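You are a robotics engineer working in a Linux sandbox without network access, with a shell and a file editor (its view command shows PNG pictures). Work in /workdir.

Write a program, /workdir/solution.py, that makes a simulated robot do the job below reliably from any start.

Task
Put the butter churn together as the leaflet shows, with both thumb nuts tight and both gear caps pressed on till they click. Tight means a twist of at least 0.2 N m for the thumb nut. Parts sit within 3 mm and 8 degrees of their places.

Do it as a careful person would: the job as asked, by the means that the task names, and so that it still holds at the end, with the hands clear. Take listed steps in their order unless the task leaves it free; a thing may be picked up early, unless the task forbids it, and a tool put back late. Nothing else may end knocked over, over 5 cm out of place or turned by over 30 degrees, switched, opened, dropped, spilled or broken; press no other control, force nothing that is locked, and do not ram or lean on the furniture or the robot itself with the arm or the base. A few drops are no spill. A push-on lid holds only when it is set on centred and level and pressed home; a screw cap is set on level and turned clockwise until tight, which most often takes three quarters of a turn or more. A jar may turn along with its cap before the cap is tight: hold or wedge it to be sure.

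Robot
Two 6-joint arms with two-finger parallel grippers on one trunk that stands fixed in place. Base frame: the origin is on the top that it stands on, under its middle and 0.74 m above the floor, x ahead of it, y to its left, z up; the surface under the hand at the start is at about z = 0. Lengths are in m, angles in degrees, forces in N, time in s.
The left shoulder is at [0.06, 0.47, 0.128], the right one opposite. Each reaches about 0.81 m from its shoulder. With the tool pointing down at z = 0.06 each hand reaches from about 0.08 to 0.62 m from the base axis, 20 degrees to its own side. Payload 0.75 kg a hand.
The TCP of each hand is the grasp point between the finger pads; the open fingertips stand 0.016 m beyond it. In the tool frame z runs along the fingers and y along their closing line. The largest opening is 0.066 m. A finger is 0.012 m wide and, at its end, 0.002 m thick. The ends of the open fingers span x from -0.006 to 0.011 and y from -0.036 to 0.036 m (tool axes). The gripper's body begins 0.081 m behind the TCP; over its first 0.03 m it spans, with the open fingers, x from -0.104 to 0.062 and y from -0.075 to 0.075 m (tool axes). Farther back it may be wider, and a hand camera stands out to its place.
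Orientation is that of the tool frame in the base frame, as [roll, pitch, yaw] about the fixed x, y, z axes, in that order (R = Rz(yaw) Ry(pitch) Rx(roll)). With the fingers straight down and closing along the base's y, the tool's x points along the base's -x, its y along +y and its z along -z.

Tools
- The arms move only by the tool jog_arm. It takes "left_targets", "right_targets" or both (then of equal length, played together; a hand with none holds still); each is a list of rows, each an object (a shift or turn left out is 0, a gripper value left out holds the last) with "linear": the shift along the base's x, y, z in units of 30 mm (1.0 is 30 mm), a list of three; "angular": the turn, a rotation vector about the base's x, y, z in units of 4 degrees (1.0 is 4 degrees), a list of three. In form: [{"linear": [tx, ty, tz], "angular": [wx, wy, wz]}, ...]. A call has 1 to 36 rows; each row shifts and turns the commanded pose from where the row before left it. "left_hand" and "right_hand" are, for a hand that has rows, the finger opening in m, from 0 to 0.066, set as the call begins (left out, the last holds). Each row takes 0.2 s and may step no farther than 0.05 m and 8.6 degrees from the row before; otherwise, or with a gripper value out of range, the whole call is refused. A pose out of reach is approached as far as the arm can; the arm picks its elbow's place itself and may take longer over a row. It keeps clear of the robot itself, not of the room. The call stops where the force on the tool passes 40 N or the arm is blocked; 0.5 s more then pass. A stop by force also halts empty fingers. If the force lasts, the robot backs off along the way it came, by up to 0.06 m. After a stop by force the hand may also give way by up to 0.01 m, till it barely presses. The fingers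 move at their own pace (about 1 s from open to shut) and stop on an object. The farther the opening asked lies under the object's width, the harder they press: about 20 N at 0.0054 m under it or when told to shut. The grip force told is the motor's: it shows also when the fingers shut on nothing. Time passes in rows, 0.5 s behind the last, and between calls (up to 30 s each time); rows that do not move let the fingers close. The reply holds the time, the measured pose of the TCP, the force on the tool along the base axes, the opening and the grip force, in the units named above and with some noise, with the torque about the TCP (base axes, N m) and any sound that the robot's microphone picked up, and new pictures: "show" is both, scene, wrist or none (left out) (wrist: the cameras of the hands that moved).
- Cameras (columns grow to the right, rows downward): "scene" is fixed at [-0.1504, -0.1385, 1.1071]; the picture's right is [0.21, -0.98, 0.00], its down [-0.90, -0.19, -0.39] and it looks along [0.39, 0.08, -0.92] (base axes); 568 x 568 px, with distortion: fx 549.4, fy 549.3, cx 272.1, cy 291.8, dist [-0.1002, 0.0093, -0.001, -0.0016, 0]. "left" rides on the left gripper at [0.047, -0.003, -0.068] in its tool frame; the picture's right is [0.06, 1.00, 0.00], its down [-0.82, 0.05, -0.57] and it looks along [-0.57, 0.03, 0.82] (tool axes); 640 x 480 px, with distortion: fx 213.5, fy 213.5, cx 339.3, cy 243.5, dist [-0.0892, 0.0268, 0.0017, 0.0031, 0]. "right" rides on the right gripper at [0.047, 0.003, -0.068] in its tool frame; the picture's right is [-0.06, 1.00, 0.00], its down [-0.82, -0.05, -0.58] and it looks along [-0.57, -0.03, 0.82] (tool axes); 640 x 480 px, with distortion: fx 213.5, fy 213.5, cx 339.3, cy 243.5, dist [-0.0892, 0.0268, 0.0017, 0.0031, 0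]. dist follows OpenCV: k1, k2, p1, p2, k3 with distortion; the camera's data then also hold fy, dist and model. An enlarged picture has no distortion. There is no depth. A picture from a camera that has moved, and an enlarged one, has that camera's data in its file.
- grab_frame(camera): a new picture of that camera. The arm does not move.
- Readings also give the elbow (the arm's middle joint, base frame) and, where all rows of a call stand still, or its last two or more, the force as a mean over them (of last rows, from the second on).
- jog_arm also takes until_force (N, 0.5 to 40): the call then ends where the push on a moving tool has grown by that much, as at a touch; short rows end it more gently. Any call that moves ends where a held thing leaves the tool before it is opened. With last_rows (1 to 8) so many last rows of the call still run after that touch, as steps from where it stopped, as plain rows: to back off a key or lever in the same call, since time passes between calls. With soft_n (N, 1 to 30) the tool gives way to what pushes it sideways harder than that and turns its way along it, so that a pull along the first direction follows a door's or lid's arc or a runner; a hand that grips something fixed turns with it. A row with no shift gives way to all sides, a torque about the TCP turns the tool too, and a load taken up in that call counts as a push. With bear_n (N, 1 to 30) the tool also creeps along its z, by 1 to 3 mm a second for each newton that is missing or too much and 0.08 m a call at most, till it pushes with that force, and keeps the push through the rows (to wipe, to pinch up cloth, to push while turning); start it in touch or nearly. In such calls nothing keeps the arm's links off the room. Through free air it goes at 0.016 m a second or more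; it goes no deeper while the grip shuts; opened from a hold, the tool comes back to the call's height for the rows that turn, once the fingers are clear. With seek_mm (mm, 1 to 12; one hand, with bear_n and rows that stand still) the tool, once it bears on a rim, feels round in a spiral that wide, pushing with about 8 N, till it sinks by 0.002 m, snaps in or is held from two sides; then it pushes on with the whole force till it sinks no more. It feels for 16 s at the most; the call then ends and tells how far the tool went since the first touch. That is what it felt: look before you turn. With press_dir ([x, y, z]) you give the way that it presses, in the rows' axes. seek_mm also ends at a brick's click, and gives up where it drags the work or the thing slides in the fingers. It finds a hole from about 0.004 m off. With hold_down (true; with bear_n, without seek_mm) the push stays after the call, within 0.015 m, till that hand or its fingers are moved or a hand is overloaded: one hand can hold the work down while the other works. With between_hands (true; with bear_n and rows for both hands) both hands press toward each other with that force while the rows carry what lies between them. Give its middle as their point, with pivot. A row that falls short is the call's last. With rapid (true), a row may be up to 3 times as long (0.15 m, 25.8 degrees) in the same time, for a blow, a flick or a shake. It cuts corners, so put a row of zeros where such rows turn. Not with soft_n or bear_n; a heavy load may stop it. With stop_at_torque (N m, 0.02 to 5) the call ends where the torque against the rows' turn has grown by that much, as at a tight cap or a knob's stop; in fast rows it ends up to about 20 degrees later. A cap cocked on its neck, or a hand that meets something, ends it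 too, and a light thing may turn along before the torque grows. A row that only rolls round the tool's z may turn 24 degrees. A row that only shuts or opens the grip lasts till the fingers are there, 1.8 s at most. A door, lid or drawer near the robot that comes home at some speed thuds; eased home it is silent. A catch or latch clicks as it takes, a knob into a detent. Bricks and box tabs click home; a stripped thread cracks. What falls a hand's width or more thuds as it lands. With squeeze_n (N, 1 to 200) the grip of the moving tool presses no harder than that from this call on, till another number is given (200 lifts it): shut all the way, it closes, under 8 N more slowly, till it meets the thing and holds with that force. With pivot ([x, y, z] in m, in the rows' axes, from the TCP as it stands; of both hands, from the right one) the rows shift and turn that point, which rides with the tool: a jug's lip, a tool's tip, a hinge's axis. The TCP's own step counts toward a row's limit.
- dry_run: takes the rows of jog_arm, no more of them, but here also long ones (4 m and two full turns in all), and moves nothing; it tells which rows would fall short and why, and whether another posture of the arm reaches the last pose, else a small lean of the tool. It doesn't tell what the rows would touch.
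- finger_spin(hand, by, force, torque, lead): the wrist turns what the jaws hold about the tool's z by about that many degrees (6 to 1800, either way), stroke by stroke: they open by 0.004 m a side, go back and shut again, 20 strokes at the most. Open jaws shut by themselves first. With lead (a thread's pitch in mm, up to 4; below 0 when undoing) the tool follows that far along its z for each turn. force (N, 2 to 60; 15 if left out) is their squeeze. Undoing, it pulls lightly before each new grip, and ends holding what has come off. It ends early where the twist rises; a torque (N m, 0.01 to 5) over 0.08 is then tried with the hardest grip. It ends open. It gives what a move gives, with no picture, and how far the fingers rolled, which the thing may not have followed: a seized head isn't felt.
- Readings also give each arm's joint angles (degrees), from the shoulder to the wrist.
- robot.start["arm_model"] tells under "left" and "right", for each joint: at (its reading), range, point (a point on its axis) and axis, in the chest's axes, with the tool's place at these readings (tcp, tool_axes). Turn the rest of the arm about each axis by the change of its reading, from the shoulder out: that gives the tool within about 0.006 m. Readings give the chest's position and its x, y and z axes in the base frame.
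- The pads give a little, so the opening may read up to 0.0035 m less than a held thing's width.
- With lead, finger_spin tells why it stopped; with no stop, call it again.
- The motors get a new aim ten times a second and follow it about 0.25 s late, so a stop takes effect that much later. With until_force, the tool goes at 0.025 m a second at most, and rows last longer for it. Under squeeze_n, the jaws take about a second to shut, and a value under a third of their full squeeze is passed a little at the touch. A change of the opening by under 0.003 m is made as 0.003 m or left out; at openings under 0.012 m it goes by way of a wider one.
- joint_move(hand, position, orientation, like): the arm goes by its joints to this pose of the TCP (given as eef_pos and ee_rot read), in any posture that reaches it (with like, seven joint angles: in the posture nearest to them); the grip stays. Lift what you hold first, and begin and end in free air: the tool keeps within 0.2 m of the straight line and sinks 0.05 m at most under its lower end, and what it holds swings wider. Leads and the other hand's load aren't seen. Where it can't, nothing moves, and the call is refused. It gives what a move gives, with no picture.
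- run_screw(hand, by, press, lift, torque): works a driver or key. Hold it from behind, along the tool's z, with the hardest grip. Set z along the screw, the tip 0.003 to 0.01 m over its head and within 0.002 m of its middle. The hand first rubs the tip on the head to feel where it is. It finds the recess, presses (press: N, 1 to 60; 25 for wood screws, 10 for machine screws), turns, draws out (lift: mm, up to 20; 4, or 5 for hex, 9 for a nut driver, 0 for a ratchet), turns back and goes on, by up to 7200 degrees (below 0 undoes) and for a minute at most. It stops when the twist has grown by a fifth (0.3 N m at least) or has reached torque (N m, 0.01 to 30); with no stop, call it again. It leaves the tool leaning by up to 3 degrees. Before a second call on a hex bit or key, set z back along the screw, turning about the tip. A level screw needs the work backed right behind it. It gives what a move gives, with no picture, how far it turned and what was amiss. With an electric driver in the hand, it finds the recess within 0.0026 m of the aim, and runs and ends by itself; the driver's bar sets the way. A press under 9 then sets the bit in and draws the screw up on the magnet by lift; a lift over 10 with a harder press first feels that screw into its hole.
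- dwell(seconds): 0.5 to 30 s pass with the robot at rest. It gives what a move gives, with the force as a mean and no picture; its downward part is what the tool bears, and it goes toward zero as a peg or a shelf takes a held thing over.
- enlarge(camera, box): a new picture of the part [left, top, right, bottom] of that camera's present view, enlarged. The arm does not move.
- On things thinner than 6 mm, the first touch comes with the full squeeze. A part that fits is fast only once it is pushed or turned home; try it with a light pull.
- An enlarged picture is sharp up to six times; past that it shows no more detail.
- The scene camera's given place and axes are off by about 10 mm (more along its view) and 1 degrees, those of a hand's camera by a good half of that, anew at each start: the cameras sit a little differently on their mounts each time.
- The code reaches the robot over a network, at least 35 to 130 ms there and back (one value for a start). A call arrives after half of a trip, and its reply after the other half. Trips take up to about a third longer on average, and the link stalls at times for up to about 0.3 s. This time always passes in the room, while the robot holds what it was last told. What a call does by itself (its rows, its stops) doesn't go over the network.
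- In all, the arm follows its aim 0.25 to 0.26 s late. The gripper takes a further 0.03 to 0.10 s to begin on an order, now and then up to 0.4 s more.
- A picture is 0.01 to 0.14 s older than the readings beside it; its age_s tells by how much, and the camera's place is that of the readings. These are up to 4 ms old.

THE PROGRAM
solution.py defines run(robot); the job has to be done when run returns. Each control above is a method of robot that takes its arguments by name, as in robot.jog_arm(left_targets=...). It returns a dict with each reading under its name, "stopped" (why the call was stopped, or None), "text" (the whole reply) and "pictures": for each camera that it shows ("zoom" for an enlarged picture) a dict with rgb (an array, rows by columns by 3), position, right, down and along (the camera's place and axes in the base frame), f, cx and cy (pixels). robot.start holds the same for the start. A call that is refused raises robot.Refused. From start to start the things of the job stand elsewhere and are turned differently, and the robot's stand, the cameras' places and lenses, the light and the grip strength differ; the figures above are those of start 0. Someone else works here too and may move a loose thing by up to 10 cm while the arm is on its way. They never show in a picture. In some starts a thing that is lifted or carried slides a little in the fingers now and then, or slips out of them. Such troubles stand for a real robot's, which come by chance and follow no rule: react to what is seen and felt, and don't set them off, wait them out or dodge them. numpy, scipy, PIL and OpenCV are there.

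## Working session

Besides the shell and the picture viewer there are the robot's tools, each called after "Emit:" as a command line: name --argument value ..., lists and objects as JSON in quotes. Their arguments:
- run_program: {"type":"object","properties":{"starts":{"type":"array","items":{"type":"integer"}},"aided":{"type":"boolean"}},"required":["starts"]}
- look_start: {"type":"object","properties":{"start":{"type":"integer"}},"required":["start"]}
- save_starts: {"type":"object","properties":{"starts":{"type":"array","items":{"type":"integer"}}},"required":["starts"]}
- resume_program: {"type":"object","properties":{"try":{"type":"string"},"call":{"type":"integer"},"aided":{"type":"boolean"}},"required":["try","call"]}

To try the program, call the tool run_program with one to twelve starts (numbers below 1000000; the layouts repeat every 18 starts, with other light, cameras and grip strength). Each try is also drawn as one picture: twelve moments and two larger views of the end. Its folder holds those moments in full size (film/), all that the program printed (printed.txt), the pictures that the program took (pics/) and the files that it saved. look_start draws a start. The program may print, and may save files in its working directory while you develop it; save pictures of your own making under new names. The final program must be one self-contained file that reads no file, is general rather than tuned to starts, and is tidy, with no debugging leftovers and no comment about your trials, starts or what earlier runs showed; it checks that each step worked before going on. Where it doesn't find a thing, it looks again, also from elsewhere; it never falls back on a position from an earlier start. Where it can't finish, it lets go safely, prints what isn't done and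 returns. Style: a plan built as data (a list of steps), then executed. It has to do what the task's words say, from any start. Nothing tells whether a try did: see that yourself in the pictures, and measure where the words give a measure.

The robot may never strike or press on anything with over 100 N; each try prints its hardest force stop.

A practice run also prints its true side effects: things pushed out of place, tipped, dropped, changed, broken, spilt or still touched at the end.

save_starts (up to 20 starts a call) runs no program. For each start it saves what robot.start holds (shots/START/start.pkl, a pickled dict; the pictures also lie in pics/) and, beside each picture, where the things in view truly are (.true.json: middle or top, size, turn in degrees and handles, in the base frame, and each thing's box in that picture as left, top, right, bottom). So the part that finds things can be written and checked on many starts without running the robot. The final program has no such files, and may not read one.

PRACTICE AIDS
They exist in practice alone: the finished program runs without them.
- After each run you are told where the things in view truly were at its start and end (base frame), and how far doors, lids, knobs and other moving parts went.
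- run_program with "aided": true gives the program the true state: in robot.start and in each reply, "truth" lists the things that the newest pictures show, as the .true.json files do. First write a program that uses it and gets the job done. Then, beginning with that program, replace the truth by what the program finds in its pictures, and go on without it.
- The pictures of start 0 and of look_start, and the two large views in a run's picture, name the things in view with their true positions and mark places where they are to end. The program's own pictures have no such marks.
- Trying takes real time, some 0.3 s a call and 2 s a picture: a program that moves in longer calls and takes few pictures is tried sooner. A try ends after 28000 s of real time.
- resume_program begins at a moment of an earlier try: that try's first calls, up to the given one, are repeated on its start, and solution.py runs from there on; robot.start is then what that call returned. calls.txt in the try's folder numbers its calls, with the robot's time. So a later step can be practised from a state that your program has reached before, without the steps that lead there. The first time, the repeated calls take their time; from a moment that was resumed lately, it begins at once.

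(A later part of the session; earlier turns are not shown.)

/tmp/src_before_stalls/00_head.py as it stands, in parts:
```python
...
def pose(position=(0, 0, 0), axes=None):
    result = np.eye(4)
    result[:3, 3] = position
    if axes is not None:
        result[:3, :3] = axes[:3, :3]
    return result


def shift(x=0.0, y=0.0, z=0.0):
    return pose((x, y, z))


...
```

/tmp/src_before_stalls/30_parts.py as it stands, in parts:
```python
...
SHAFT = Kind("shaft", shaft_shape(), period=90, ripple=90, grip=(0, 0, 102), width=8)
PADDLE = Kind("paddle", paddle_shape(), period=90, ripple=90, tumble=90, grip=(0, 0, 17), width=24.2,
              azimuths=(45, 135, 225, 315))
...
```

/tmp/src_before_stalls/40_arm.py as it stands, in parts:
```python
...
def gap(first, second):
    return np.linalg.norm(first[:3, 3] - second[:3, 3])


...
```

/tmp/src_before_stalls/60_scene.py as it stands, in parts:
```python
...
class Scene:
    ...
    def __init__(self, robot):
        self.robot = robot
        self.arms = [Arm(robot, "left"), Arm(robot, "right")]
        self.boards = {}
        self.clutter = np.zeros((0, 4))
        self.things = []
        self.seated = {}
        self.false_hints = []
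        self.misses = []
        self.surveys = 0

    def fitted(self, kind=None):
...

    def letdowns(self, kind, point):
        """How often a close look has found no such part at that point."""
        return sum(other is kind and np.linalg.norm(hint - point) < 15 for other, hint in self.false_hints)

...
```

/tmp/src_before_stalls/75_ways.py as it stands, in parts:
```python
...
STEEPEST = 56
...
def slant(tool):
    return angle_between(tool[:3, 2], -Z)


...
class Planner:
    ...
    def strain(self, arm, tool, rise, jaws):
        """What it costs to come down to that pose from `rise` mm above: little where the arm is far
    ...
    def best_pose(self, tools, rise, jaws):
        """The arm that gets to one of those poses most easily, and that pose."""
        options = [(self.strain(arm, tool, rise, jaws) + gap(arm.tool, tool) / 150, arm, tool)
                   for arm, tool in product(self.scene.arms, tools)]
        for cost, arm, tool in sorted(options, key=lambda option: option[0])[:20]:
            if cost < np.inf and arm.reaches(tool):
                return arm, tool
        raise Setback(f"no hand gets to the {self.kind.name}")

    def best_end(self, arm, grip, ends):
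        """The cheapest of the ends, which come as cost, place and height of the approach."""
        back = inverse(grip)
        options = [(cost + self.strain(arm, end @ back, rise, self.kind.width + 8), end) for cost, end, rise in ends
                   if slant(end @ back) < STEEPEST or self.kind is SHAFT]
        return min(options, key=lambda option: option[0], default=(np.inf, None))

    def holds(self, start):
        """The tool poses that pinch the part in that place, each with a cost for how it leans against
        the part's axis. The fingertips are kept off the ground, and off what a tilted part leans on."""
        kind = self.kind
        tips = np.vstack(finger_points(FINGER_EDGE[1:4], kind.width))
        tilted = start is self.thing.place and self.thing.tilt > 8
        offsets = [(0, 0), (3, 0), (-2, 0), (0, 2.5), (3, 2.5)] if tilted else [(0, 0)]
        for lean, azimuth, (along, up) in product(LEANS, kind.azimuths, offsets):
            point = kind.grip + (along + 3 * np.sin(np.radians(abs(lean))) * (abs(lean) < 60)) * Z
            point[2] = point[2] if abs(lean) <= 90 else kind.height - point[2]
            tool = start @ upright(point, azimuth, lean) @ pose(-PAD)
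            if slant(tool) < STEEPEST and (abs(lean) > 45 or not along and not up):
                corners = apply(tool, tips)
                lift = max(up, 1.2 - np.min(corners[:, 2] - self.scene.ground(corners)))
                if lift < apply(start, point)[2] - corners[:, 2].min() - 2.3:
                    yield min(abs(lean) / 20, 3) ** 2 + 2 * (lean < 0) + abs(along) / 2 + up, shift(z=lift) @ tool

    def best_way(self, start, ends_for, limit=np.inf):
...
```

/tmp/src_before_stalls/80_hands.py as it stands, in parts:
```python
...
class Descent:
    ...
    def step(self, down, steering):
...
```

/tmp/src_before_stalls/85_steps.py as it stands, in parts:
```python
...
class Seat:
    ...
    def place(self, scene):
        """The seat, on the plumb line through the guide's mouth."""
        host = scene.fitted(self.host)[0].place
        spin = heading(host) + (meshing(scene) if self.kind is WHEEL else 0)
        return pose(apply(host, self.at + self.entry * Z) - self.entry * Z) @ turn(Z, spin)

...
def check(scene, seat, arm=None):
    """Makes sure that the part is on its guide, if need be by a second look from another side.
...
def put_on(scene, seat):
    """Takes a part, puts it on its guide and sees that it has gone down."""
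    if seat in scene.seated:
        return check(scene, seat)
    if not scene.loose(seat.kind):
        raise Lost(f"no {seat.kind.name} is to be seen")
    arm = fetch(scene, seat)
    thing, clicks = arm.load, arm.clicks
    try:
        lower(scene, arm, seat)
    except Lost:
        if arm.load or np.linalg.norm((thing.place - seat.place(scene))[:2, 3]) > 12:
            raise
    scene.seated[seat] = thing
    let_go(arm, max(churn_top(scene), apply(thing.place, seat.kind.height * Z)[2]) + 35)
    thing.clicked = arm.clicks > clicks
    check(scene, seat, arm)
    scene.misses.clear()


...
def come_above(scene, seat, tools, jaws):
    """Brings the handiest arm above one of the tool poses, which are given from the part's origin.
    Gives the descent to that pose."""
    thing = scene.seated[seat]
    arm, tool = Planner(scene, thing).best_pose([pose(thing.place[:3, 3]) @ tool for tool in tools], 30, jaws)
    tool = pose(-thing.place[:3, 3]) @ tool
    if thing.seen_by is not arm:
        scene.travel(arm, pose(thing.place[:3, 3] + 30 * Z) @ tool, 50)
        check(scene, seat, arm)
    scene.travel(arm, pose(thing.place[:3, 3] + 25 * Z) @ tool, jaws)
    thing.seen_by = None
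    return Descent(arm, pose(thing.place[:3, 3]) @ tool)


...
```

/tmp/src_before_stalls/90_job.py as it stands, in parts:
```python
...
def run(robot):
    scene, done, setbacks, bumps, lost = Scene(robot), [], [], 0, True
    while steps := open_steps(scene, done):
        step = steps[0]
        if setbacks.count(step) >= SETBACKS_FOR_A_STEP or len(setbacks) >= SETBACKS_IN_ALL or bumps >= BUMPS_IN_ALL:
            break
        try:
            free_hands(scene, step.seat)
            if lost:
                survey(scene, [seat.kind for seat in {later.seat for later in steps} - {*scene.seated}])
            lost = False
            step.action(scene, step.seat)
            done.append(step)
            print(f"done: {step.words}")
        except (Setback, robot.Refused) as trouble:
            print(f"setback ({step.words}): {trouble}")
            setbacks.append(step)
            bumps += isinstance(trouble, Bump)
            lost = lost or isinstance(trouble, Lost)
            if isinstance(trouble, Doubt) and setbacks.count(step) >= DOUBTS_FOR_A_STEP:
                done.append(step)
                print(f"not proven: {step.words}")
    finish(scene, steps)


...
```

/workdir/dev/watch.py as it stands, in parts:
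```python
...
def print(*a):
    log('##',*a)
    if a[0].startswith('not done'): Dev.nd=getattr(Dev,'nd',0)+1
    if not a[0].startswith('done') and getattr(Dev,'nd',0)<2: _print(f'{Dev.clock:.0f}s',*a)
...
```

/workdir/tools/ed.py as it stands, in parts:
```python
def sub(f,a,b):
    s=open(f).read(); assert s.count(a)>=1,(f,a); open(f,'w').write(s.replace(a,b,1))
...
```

```bash
cd /workdir && python3 - <<'EOF'
exec(open('/workdir/tools/ed.py').read())
sub('src/60_scene.py',"""        self.misses = []
""","""        self.misses = []
        self.stalls = []
""")
sub('src/60_scene.py',"""    def letdowns(self""","""    def shyness(self, arm, end):
        \"\"\"A cost for bringing a part with that arm to where it has failed to bring one.\"\"\"
        return 3 * sum(hand is arm and gap(place, end) < 40 for hand, place in self.stalls) ** 2

    def letdowns(self""")
sub('src/75_ways.py',"""        options = [(cost + self.strain(arm, end @ back, rise, self.kind.width + 8), end) for cost, end, rise in ends
                   if slant(end @ back) < STEEPEST or self.kind is SHAFT]
""","""        options = [(cost + self.strain(arm, end @ back, rise, self.kind.width + 8) + self.scene.shyness(arm, end), end)
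                   for cost, end, rise in ends if slant(end @ back) < STEEPEST or self.kind is SHAFT]
""")
sub('src/75_ways.py',"""        the part's axis. The fingertips are kept off the ground, and off what a tilted part leans on.\"\"\"
""","""        the part's axis; leaning fingers wedge between a paddle's blades and tip it. The fingertips are
        kept off the ground, and off what a tilted part leans on.\"\"\"
""")
sub('src/75_ways.py',"""                    yield min(abs(lean) / 20, 3) ** 2 + 2 * (lean < 0) + abs(along) / 2 + up, shift(z=lift) @ tool
""","""                    cost = min(abs(lean) / 20, 3) ** 2 + 2 * (lean < 0) + 20 * (kind is PADDLE and abs(lean) > 10)
                    yield cost + abs(along) / 2 + up, shift(z=lift) @ tool
""")
sub('src/85_steps.py',"""    thing, clicks = arm.load, arm.clicks
    try:""","""    thing, clicks = arm.load, arm.clicks
    scene.stalls.append((arm, seat.place(scene)))
    try:""")
sub('src/85_steps.py',"""    scene.misses.clear()
""","""    scene.misses, scene.stalls = [], []
""")
EOF
grep -n '.\{121,\}' src/*.py; (python3 tools/plans.py 0 1 2 3 4 5 6 7 8 > /tmp/p1.txt 2>&1 & python3 tools/plans.py 9 10 11 12 13 14 15 16 17 > /tmp/p2.txt 2>&1; wait); cat /tmp/p1.txt /tmp/p2.txt > /tmp/plans_new.txt; echo OLD; grep 'layout\|paddle' /tmp/plans_old.txt | sed -E 's/  +/ /g' | cut -c1-150; echo NEW;  grep 'layout\|paddle' /tmp/plans_new.txt | sed -E 's/  +/ /g'| cut -c1-150
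```

```text
OLD
layout 0 [270. 2.]
[0 0s] WAY paddle [228. 348. 23.] left cost 12.8 jaws 40 pick az -135 slant 10 slack 23 | end az -36 slant 10 slack 23 at [270. 2. 64.] 0.3s
[0 0s] WAY paddle [243. 194. 23.] left cost 9.4 jaws 40 pick az -5 slant 10 slack 35 | end az -36 slant 10 slack 21 at [270. 2. 86.] 0.2s
layout 1 [325. -51.]
[0 0s] WAY paddle [278. 298. 23.] left cost 18.3 jaws 40 pick az -45 slant 20 slack 16 | end az -41 slant 20 slack 15 at [325. -51. 78.] 0.9s
[0 0s] WAY paddle [205. 177. 11.] left cost 15.1 jaws 40 pick az 22 slant 20 slack 42 | end az -41 slant 20 slack 15 at [325. -51. 86.] 0.2s
layout 2 [325. -52.]
[0 0s] WAY paddle [255. 298. 23.] left cost 19.7 jaws 40 pick az -41 slant 20 slack 41 | end az 145 slant 20 slack 16 at [325. -52. 78.] 1.0s
[0 0s] WAY paddle [223. 167. 23.] left cost 16.4 jaws 40 pick az -56 slant 20 slack 17 | end az -35 slant 20 slack 14 at [325. -52. 86.] 0.3s
layout 3 [332. -2.]
[0 0s] WAY paddle [271. 351. 23.] left cost 13.7 jaws 40 pick az -48 slant 10 slack 22 | end az -49 slant 10 slack 18 at [332. -2. 64.] 0.3s
[0 0s] WAY paddle [197. 210. 11.] left cost 12.5 jaws 40 pick az -39 slant 10 slack 27 | end az -49 slant 10 slack 16 at [332. -2. 86.] 0.2s
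layout 4 [ 318. -140.]
[0 0s] WAY paddle [269. 199. 23.] FERRY left cost 8.7 jaws 40 pick az -40 slant 10 slack 30 | end az -60 slant 10 slack 13 at [ 165. -100. 0.] 3.9s
[0 0s] WAY paddle [ 165. -100. 11.] right cost 10.3 jaws 40 pick az 120 slant 0 slack 39 | end az 45 slant 0 slack 32 at [ 318. -140. 64.] 0.3s
[0 0s] WAY paddle [170. 56. 11.] right cost 8.1 jaws 40 pick az 107 slant 10 slack 21 | end az 45 slant 10 slack 35 at [ 318. -140. 86.] 0.2s
layout 5 [295. 0.]
[0 0s] WAY paddle [222. 325. 23.] left cost 13.0 jaws 40 pick az -129 slant 10 slack 23 | end az -45 slant 10 slack 21 at [295. 0. 64.] 0.3s
[0 0s] WAY paddle [212. 164. 23.] left cost 9.5 jaws 40 pick az -135 slant 10 slack 40 | end az -45 slant 10 slack 20 at [295. 0. 86.] 0.3s
layout 6 [324. -6.]
[0 0s] WAY paddle [278. 348. 23.] left cost 13.6 jaws 40 pick az -45 slant 10 slack 23 | end az -49 slant 10 slack 18 at [324. -6. 64.] 0.3s
[0 0s] WAY paddle [301. 188. 23.] left cost 10.9 jaws 40 pick az -5 slant 10 slack 36 | end az -49 slant 10 slack 16 at [324. -6. 86.] 0.2s
layout 7 [ 313. -148.]
[0 0s] WAY paddle [278. 198. 23.] FERRY left cost 5.6 jaws 40 pick az -45 slant 0 slack 42 | end az -90 slant 0 slack 31 at [150. 35. 0.] 1.8s
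[0 0s] WAY paddle [150. 35. 11.] right cost 10.1 jaws 40 pick az 90 slant 0 slack 20 | end az 44 slant 0 slack 33 at [ 313. -148. 64.] 0.3s
[0 0s] WAY paddle [338. 41. 23.] right cost 9.8 jaws 40 pick az 42 slant 10 slack 12 | end az 44 slant 10 slack 36 at [ 313. -148. 86.] 0.2s
layout 8 [318. -40.]
[0 0s] WAY paddle [263. 314. 23.] left cost 16.5 jaws 40 pick az -47 slant 20 slack 17 | end az -45 slant 20 slack 18 at [318. -40. 78.] 0.3s
[0 0s] WAY paddle [258. 188. 23.] left cost 12.5 jaws 40 pick az -47 slant 20 slack 17 | end az -45 slant 20 slack 18 at [318. -40. 86.] 0.2s
layout 9 [318. -40.]
[0 0s] WAY paddle [278. 298. 23.] left cost 16.2 jaws 40 pick az -45 slant 20 slack 16 | end az -45 slant 20 slack 18 at [318. -40. 78.] 0.3s
[0 0s] WAY paddle [291. 147. 23.] left cost 12.3 jaws 40 pick az -50 slant 20 slack 19 | end az -45 slant 20 slack 18 at [318. -40. 86.] 0.3s
layout 10 [313. -45.]
[0 0s] WAY paddle [278. 299. 23.] left cost 16.3 jaws 40 pick az -46 slant 20 slack 16 | end az -47 slant 20 slack 18 at [313. -45. 78.] 0.3s
[0 0s] WAY paddle [231. 168. 23.] left cost 12.8 jaws 40 pick az 4 slant 20 slack 37 | end az -47 slant 20 slack 18 at [313. -45. 86.] 0.2s
layout 11 [315. -40.]
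[0 0s] WAY paddle [278. 298. 23.] left cost 16.0 jaws 40 pick az -45 slant 20 slack 16 | end az -47 slant 20 slack 19 at [315. -40. 78.] 0.2s
[0 0s] WAY paddle [278. 172. 23.] left cost 12.3 jaws 40 pick az -45 slant 20 slack 18 | end az -47 slant 20 slack 18 at [315. -40. 86.] 0.2s
layout 12 [268. 10.]
[0 0s] WAY paddle [215. 338. 23.] left cost 12.6 jaws 40 pick az -129 slant 10 slack 21 | end az -45 slant 10 slack 24 at [268. 10. 64.] 0.3s
[0 0s] WAY paddle [308. 204. 23.] left cost 8.6 jaws 40 pick az -13 slant 10 slack 34 | end az -45 slant 10 slack 23 at [268. 10. 86.] 0.2s
layout 13 [290. 3.]
[0 0s] WAY paddle [226. 344. 23.] left cost 12.8 jaws 40 pick az -129 slant 10 slack 22 | end az -45 slant 10 slack 22 at [290. 3. 64.] 0.2s
[0 0s] WAY paddle [213. 218. 23.] left cost 9.2 jaws 40 pick az -31 slant 10 slack 30 | end az -45 slant 10 slack 20 at [290. 3. 86.] 0.2s
layout 14 [ 318. -240.]
[0 0s] WAY paddle [260. 86. 11.] right cost 13.3 jaws 40 pick az 47 slant 10 slack 10 | end az 45 slant 10 slack 32 at [ 318. -240. 64.] 0.4s
[0 0s] WAY paddle [210. -48. 11.] right cost 6.6 jaws 40 pick az 52 slant 0 slack 30 | end az 45 slant 0 slack 36 at [ 318. -240. 86.] 0.2s
layout 15 [274. -56.]
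[0 0s] WAY paddle [222. 285. 23.] left cost 16.9 jaws 40 pick az 44 slant 20 slack 32 | end az -40 slant 20 slack 18 at [274. -56. 78.] 0.3s
[0 0s] WAY paddle [ 97. 145. 11.] left cost 13.0 jaws 40 pick az 175 slant 20 slack 44 | end az -40 slant 20 slack 18 at [274. -56. 86.] 0.3s
layout 16 [303. -47.]
[0 0s] WAY paddle [267. 307. 23.] left cost 17.4 jaws 40 pick az -46 slant 20 slack 16 | end az -32 slant 20 slack 17 at [303. -47. 78.] 0.3s
[0 0s] WAY paddle [187. 162. 11.] left cost 13.8 jaws 40 pick az -7 slant 20 slack 32 | end az -32 slant 20 slack 16 at [303. -47. 86.] 0.4s
layout 17 [278. 0.]
[0 0s] WAY paddle [228. 348. 23.] left cost 13.0 jaws 40 pick az -135 slant 10 slack 22 | end az -36 slant 10 slack 22 at [278. 0. 64.] 0.3s
[0 0s] WAY paddle [113. 231. 11.] left cost 10.1 jaws 40 pick az 45 slant 10 slack 35 | end az -36 slant 10 slack 20 at [278. 0. 86.] 0.3s
NEW
layout 0 [270. 2.]
[0 0s] WAY paddle [228. 348. 23.] left cost 12.8 jaws 40 pick az -135 slant 10 slack 23 | end az -36 slant 10 slack 23 at [270. 2. 64.] 0.1s
[0 0s] WAY paddle [243. 194. 23.] left cost 9.4 jaws 40 pick az -5 slant 10 slack 35 | end az -36 slant 10 slack 21 at [270. 2. 86.] 0.1s
layout 1 [325. -51.]
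[0 0s] WAY paddle [278. 298. 23.] FERRY left cost 5.9 jaws 40 pick az -45 slant 0 slack 31 | end az -75 slant 0 slack 31 at [165. 37. 0.] 1.1s
[0 0s] WAY paddle [165. 37. 11.] right cost 11.6 jaws 40 pick az 105 slant 10 slack 25 | end az 49 slant 10 slack 26 at [325. -51. 64.] 0.2s
[0 0s] WAY paddle [205. 177. 11.] FERRY left cost 6.9 jaws 40 pick az -68 slant 0 slack 39 | end az -75 slant 0 slack 31 at [165. 37. 0.] 1.1s
[0 0s] WAY paddle [165. 37. 11.] right cost 9.0 jaws 40 pick az 105 slant 10 slack 25 | end az 49 slant 10 slack 25 at [325. -51. 86.] 0.2s
layout 2 [325. -52.]
[0 0s] WAY paddle [255. 298. 23.] FERRY left cost 5.9 jaws 40 pick az -41 slant 0 slack 29 | end az -90 slant 0 slack 32 at [150. 45. 0.] 1.2s
[0 0s] WAY paddle [150. 45. 11.] right cost 10.8 jaws 40 pick az 90 slant 10 slack 24 | end az 55 slant 10 slack 26 at [325. -52. 64.] 0.1s
[0 0s] WAY paddle [223. 167. 23.] FERRY left cost 5.5 jaws 40 pick az -56 slant 0 slack 42 | end az -90 slant 0 slack 32 at [150. 45. 0.] 1.2s
[0 0s] WAY paddle [150. 45. 11.] right cost 8.2 jaws 40 pick az 90 slant 10 slack 24 | end az 55 slant 10 slack 25 at [325. -52. 86.] 0.2s
layout 3 [332. -2.]
[0 0s] WAY paddle [271. 351. 23.] left cost 13.7 jaws 40 pick az -48 slant 10 slack 22 | end az -49 slant 10 slack 18 at [332. -2. 64.] 0.1s
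[0 0s] WAY paddle [197. 210. 11.] left cost 12.5 jaws 40 pick az -39 slant 10 slack 27 | end az -49 slant 10 slack 16 at [332. -2. 86.] 0.1s
layout 4 [ 318. -140.]
[0 0s] WAY paddle [269. 199. 23.] FERRY left cost 8.7 jaws 40 pick az -40 slant 10 slack 30 | end az -60 slant 10 slack 13 at [ 165. -100. 0.] 2.3s
[0 0s] WAY paddle [ 165. -100. 11.] right cost 10.3 jaws 40 pick az 120 slant 0 slack 39 | end az 45 slant 0 slack 32 at [ 318. -140. 64.] 0.1s
[0 0s] WAY paddle [170. 56. 11.] right cost 8.1 jaws 40 pick az 107 slant 10 slack 21 | end az 45 slant 10 slack 35 at [ 318. -140. 86.] 0.2s
layout 5 [295. 0.]
[0 0s] WAY paddle [222. 325. 23.] left cost 13.0 jaws 40 pick az -129 slant 10 slack 23 | end az -45 slant 10 slack 21 at [295. 0. 64.] 0.1s
[0 0s] WAY paddle [212. 164. 23.] left cost 9.5 jaws 40 pick az -135 slant 10 slack 40 | end az -45 slant 10 slack 20 at [295. 0. 86.] 0.1s
layout 6 [324. -6.]
[0 0s] WAY paddle [278. 348. 23.] left cost 13.6 jaws 40 pick az -45 slant 10 slack 23 | end az -49 slant 10 slack 18 at [324. -6. 64.] 0.1s
[0 0s] WAY paddle [301. 188. 23.] left cost 10.9 jaws 40 pick az -5 slant 10 slack 36 | end az -49 slant 10 slack 16 at [324. -6. 86.] 0.1s
layout 7 [ 313. -148.]
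[0 0s] WAY paddle [278. 198. 23.] FERRY left cost 5.6 jaws 40 pick az -45 slant 0 slack 42 | end az -90 slant 0 slack 31 at [150. 35. 0.] 1.6s
[0 0s] WAY paddle [150. 35. 11.] right cost 10.1 jaws 40 pick az 90 slant 0 slack 20 | end az 44 slant 0 slack 33 at [ 313. -148. 64.] 0.2s
[0 0s] WAY paddle [338. 41. 23.] right cost 9.8 jaws 40 pick az 42 slant 10 slack 12 | end az 44 slant 10 slack 36 at [ 313. -148. 86.] 0.1s
layout 8 [318. -40.]
[0 0s] WAY paddle [263. 314. 23.] FERRY left cost 6.5 jaws 40 pick az -47 slant 0 slack 28 | end az -90 slant 0 slack 26 at [150. 0. 0.] 1.3s
[0 0s] WAY paddle [150. 0. 11.] right cost 11.0 jaws 40 pick az 90 slant 10 slack 31 | end az 45 slant 10 slack 25 at [318. -40. 64.] 0.2s
[0 0s] WAY paddle [258. 188. 23.] FERRY left cost 6.3 jaws 40 pick az -47 slant 0 slack 43 | end az -90 slant 0 slack 26 at [150. 0. 0.] 1.6s
[0 0s] WAY paddle [150. 0. 11.] right cost 8.4 jaws 40 pick az 90 slant 10 slack 31 | end az 45 slant 10 slack 24 at [318. -40. 86.] 0.2s
layout 9 [318. -40.]
[0 0s] WAY paddle [278. 298. 23.] FERRY left cost 6.1 jaws 40 pick az -45 slant 0 slack 31 | end az -90 slant 0 slack 30 at [150. 30. 0.] 1.4s
[0 0s] WAY paddle [150. 30. 11.] right cost 11.2 jaws 40 pick az 90 slant 10 slack 27 | end az 45 slant 10 slack 25 at [318. -40. 64.] 0.2s
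[0 0s] WAY paddle [291. 147. 23.] FERRY left cost 6.8 jaws 40 pick az -50 slant 0 slack 37 | end az -90 slant 0 slack 26 at [150. 0. 0.] 1.8s
[0 0s] WAY paddle [150. 0. 11.] right cost 8.4 jaws 40 pick az 90 slant 10 slack 31 | end az 45 slant 10 slack 24 at [318. -40. 86.] 0.2s
layout 10 [313. -45.]
[0 0s] WAY paddle [278. 299. 23.] FERRY left cost 6.7 jaws 40 pick az -46 slant 0 slack 31 | end az -90 slant 0 slack 23 at [150. -15. 0.] 1.6s
[0 0s] WAY paddle [150. -15. 11.] right cost 11.1 jaws 40 pick az 90 slant 10 slack 33 | end az 43 slant 10 slack 26 at [313. -45. 64.] 0.2s
[0 0s] WAY paddle [231. 168. 23.] FERRY left cost 6.5 jaws 40 pick az -86 slant 0 slack 43 | end az -90 slant 0 slack 23 at [150. -15. 0.] 1.3s
[0 0s] WAY paddle [150. -15. 11.] right cost 8.5 jaws 40 pick az 90 slant 10 slack 33 | end az 43 slant 10 slack 25 at [313. -45. 86.] 0.2s
layout 11 [315. -40.]
[0 0s] WAY paddle [278. 298. 23.] FERRY left cost 6.1 jaws 40 pick az -45 slant 0 slack 31 | end az -105 slant 0 slack 38 at [135. 90. 0.] 1.7s
[0 0s] WAY paddle [135. 90. 11.] right cost 12.4 jaws 40 pick az 75 slant 10 slack 17 | end az 43 slant 10 slack 25 at [315. -40. 64.] 0.2s
[0 0s] WAY paddle [278. 172. 23.] FERRY left cost 5.9 jaws 40 pick az -45 slant 0 slack 40 | end az -105 slant 0 slack 38 at [135. 90. 0.] 1.9s
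[0 0s] WAY paddle [135. 90. 11.] right cost 9.8 jaws 40 pick az 75 slant 10 slack 17 | end az 43 slant 10 slack 24 at [315. -40. 86.] 0.2s
layout 12 [268. 10.]
[0 0s] WAY paddle [215. 338. 23.] left cost 12.6 jaws 40 pick az -129 slant 10 slack 21 | end az -45 slant 10 slack 24 at [268. 10. 64.] 0.1s
[0 0s] WAY paddle [308. 204. 23.] left cost 8.6 jaws 40 pick az -13 slant 10 slack 34 | end az -45 slant 10 slack 23 at [268. 10. 86.] 0.2s
layout 13 [290. 3.]
[0 0s] WAY paddle [226. 344. 23.] left cost 12.8 jaws 40 pick az -129 slant 10 slack 22 | end az -45 slant 10 slack 22 at [290. 3. 64.] 0.1s
[0 0s] WAY paddle [213. 218. 23.] left cost 9.2 jaws 40 pick az -31 slant 10 slack 30 | end az -45 slant 10 slack 20 at [290. 3. 86.] 0.1s
layout 14 [ 318. -240.]
[0 0s] WAY paddle [260. 86. 11.] right cost 13.3 jaws 40 pick az 47 slant 10 slack 10 | end az 45 slant 10 slack 32 at [ 318. -240. 64.] 0.1s
[0 0s] WAY paddle [210. -48. 11.] right cost 6.6 jaws 40 pick az 52 slant 0 slack 30 | end az 45 slant 0 slack 36 at [ 318. -240. 86.] 0.1s
layout 15 [274. -56.]
[0 0s] WAY paddle [222. 285. 23.] FERRY left cost 7.2 jaws 40 pick az -46 slant 0 slack 27 | end az -120 slant 0 slack 31 at [135. 30. 0.] 1.4s
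[0 0s] WAY paddle [135. 30. 11.] right cost 11.2 jaws 40 pick az 60 slant 0 slack 21 | end az 50 slant 0 slack 25 at [274. -56. 64.] 0.2s
[0 0s] WAY paddle [ 97. 145. 11.] FERRY left cost 7.2 jaws 40 pick az -95 slant 0 slack 39 | end az -120 slant 0 slack 31 at [135. 30. 0.] 1.9s
[0 0s] WAY paddle [135. 30. 11.] right cost 8.5 jaws 40 pick az 60 slant 0 slack 21 | end az 50 slant 0 slack 24 at [274. -56. 86.] 0.2s
layout 16 [303. -47.]
[0 0s] WAY paddle [267. 307. 23.] FERRY left cost 6.5 jaws 40 pick az -46 slant 0 slack 29 | end az -120 slant 0 slack 33 at [135. 45. 0.] 1.3s
[0 0s] WAY paddle [135. 45. 11.] right cost 11.7 jaws 40 pick az 150 slant 10 slack 21 | end az 58 slant 10 slack 27 at [303. -47. 64.] 0.2s
[0 0s] WAY paddle [187. 162. 11.] FERRY left cost 6.6 jaws 40 pick az -7 slant 0 slack 39 | end az -120 slant 0 slack 33 at [135. 45. 0.] 1.7s
[0 0s] WAY paddle [135. 45. 11.] right cost 9.1 jaws 40 pick az 150 slant 10 slack 21 | end az 58 slant 10 slack 26 at [303. -47. 86.] 0.2s
layout 17 [278. 0.]
[0 0s] WAY paddle [228. 348. 23.] left cost 13.0 jaws 40 pick az -135 slant 10 slack 22 | end az -36 slant 10 slack 22 at [278. 0. 64.] 0.1s
[0 0s] WAY paddle [113. 231. 11.] left cost 10.1 jaws 40 pick az 45 slant 10 slack 35 | end az -36 slant 10 slack 20 at [278. 0. 86.] 0.1s
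```

```bash
cd /workdir && python3 - <<'EOF'
exec(open('/workdir/tools/ed.py').read())
sub('src/85_steps.py',"""    check(scene, seat, arm)
    scene.misses, scene.stalls = [], []
""","""    check(scene, seat, arm)
""")
sub('src/90_job.py',"""            done.append(step)
            print(f"done: {step.words}")
""","""            done.append(step)
            scene.misses, scene.stalls = [], []
            print(f"done: {step.words}")
""")
sub('src/85_steps.py',"""    tool = pose(-thing.place[:3, 3]) @ tool
    if thing.seen_by""","""    scene.stalls.append((arm, tool))
    tool = pose(-thing.place[:3, 3]) @ tool
    if thing.seen_by""")
sub('src/75_ways.py',"""        options = [(self.strain(arm, tool, rise, jaws) + gap(arm.tool, tool) / 150, arm, tool)
                   for arm, tool in product(self.scene.arms, tools)]
""","""        options = [(self.strain(arm, tool, rise, jaws) + gap(arm.tool, tool) / 150 + self.scene.shyness(arm, tool),
                    arm, tool) for arm, tool in product(self.scene.arms, tools)]
""")
sub('src/60_scene.py','''    def shyness(self, arm, end):
        """A cost for bringing a part with that arm to where it has failed to bring one."""
        return 3 * sum(hand is arm and gap(place, end) < 40 for hand, place in self.stalls) ** 2
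''','''    def shyness(self, arm, goal):
        """A cost for working with that arm where it has failed in this step."""
        return 3 * sum(hand is arm and gap(place, goal) < 40 for hand, place in self.stalls) ** 2
''')
EOF
grep -n '.\{121,\}' src/*.py; cat dev/lidonly.py; echo; echo 'del PLAN[4:]' > dev/paddles.py; python3 tools/build.py dev/harness.py dev/watch.py dev/paddles.py dev/full.py && timeout 500 python3 tools/mock.py 3 | tail -8
```

```text
PLAN[:]=[FULL[4]]
SETBACKS_FOR_A_STEP=3
_open=open_steps
_sv=survey
def survey(scene,wanted): _sv(scene,[s.kind for s in set(SEATS)])
def _tr(name): 
    t=[t for t in Dev.truth if t['name']==name]; return t and true_place(t[0])
_low=Descent.approach
def _ap(s,h,w):
    _low(s,h,w)
    if s.arm.load and s.arm.load.kind is LID and h>25:
        measure_load(s.arm); L,S=_tr('churn lid'),_tr('churn stand'); l=s.arm.load.place; g=s.goal@s.arm.load.grip
        if len(L) and len(S): _print('rel true',(L-S)[:2,3].round(),'%.0f'%wrapped(heading(L)-heading(S),180),'meas',(l-g)[:2,3].round(1),'%.1f'%wrapped(heading(l)-heading(g),180))
Descent.approach=_ap
_sink=Descent.sink
def _sk(s,*a,**k):
    r=_sink(s,*a,**k)
    if s.arm.load and s.arm.load.kind is LID: _print('sink',*state(s.arm,s.goal)[1:4])
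    return r
Descent.sink=_sk

built 2634 lines
[1057 1264s] STEP 13 press the shaft's cap home
[1064 1277s]   INSPECT gear cap height 0.0 miss [0. 0. 0.]  
[1069 1283s]   approach 4.0 in 4: off [0.1 0.2 5.2] F [0.1 0.5 0.9] rot [ 0. -0. -0.] open 26.0
[1073 1286s]   sink -5.0 True in 4: off [ 0.   0.  -5.5] F [0.1 0.5 0.9] rot [ 0. -0. -0.] open 26.0 behind 0.0
setback (press the shaft's cap home): the fingertips did not meet the gear cap
not done: press the shaft's cap home
not done: set the other gear cap onto the axle
not done: press the axle's cap home
```

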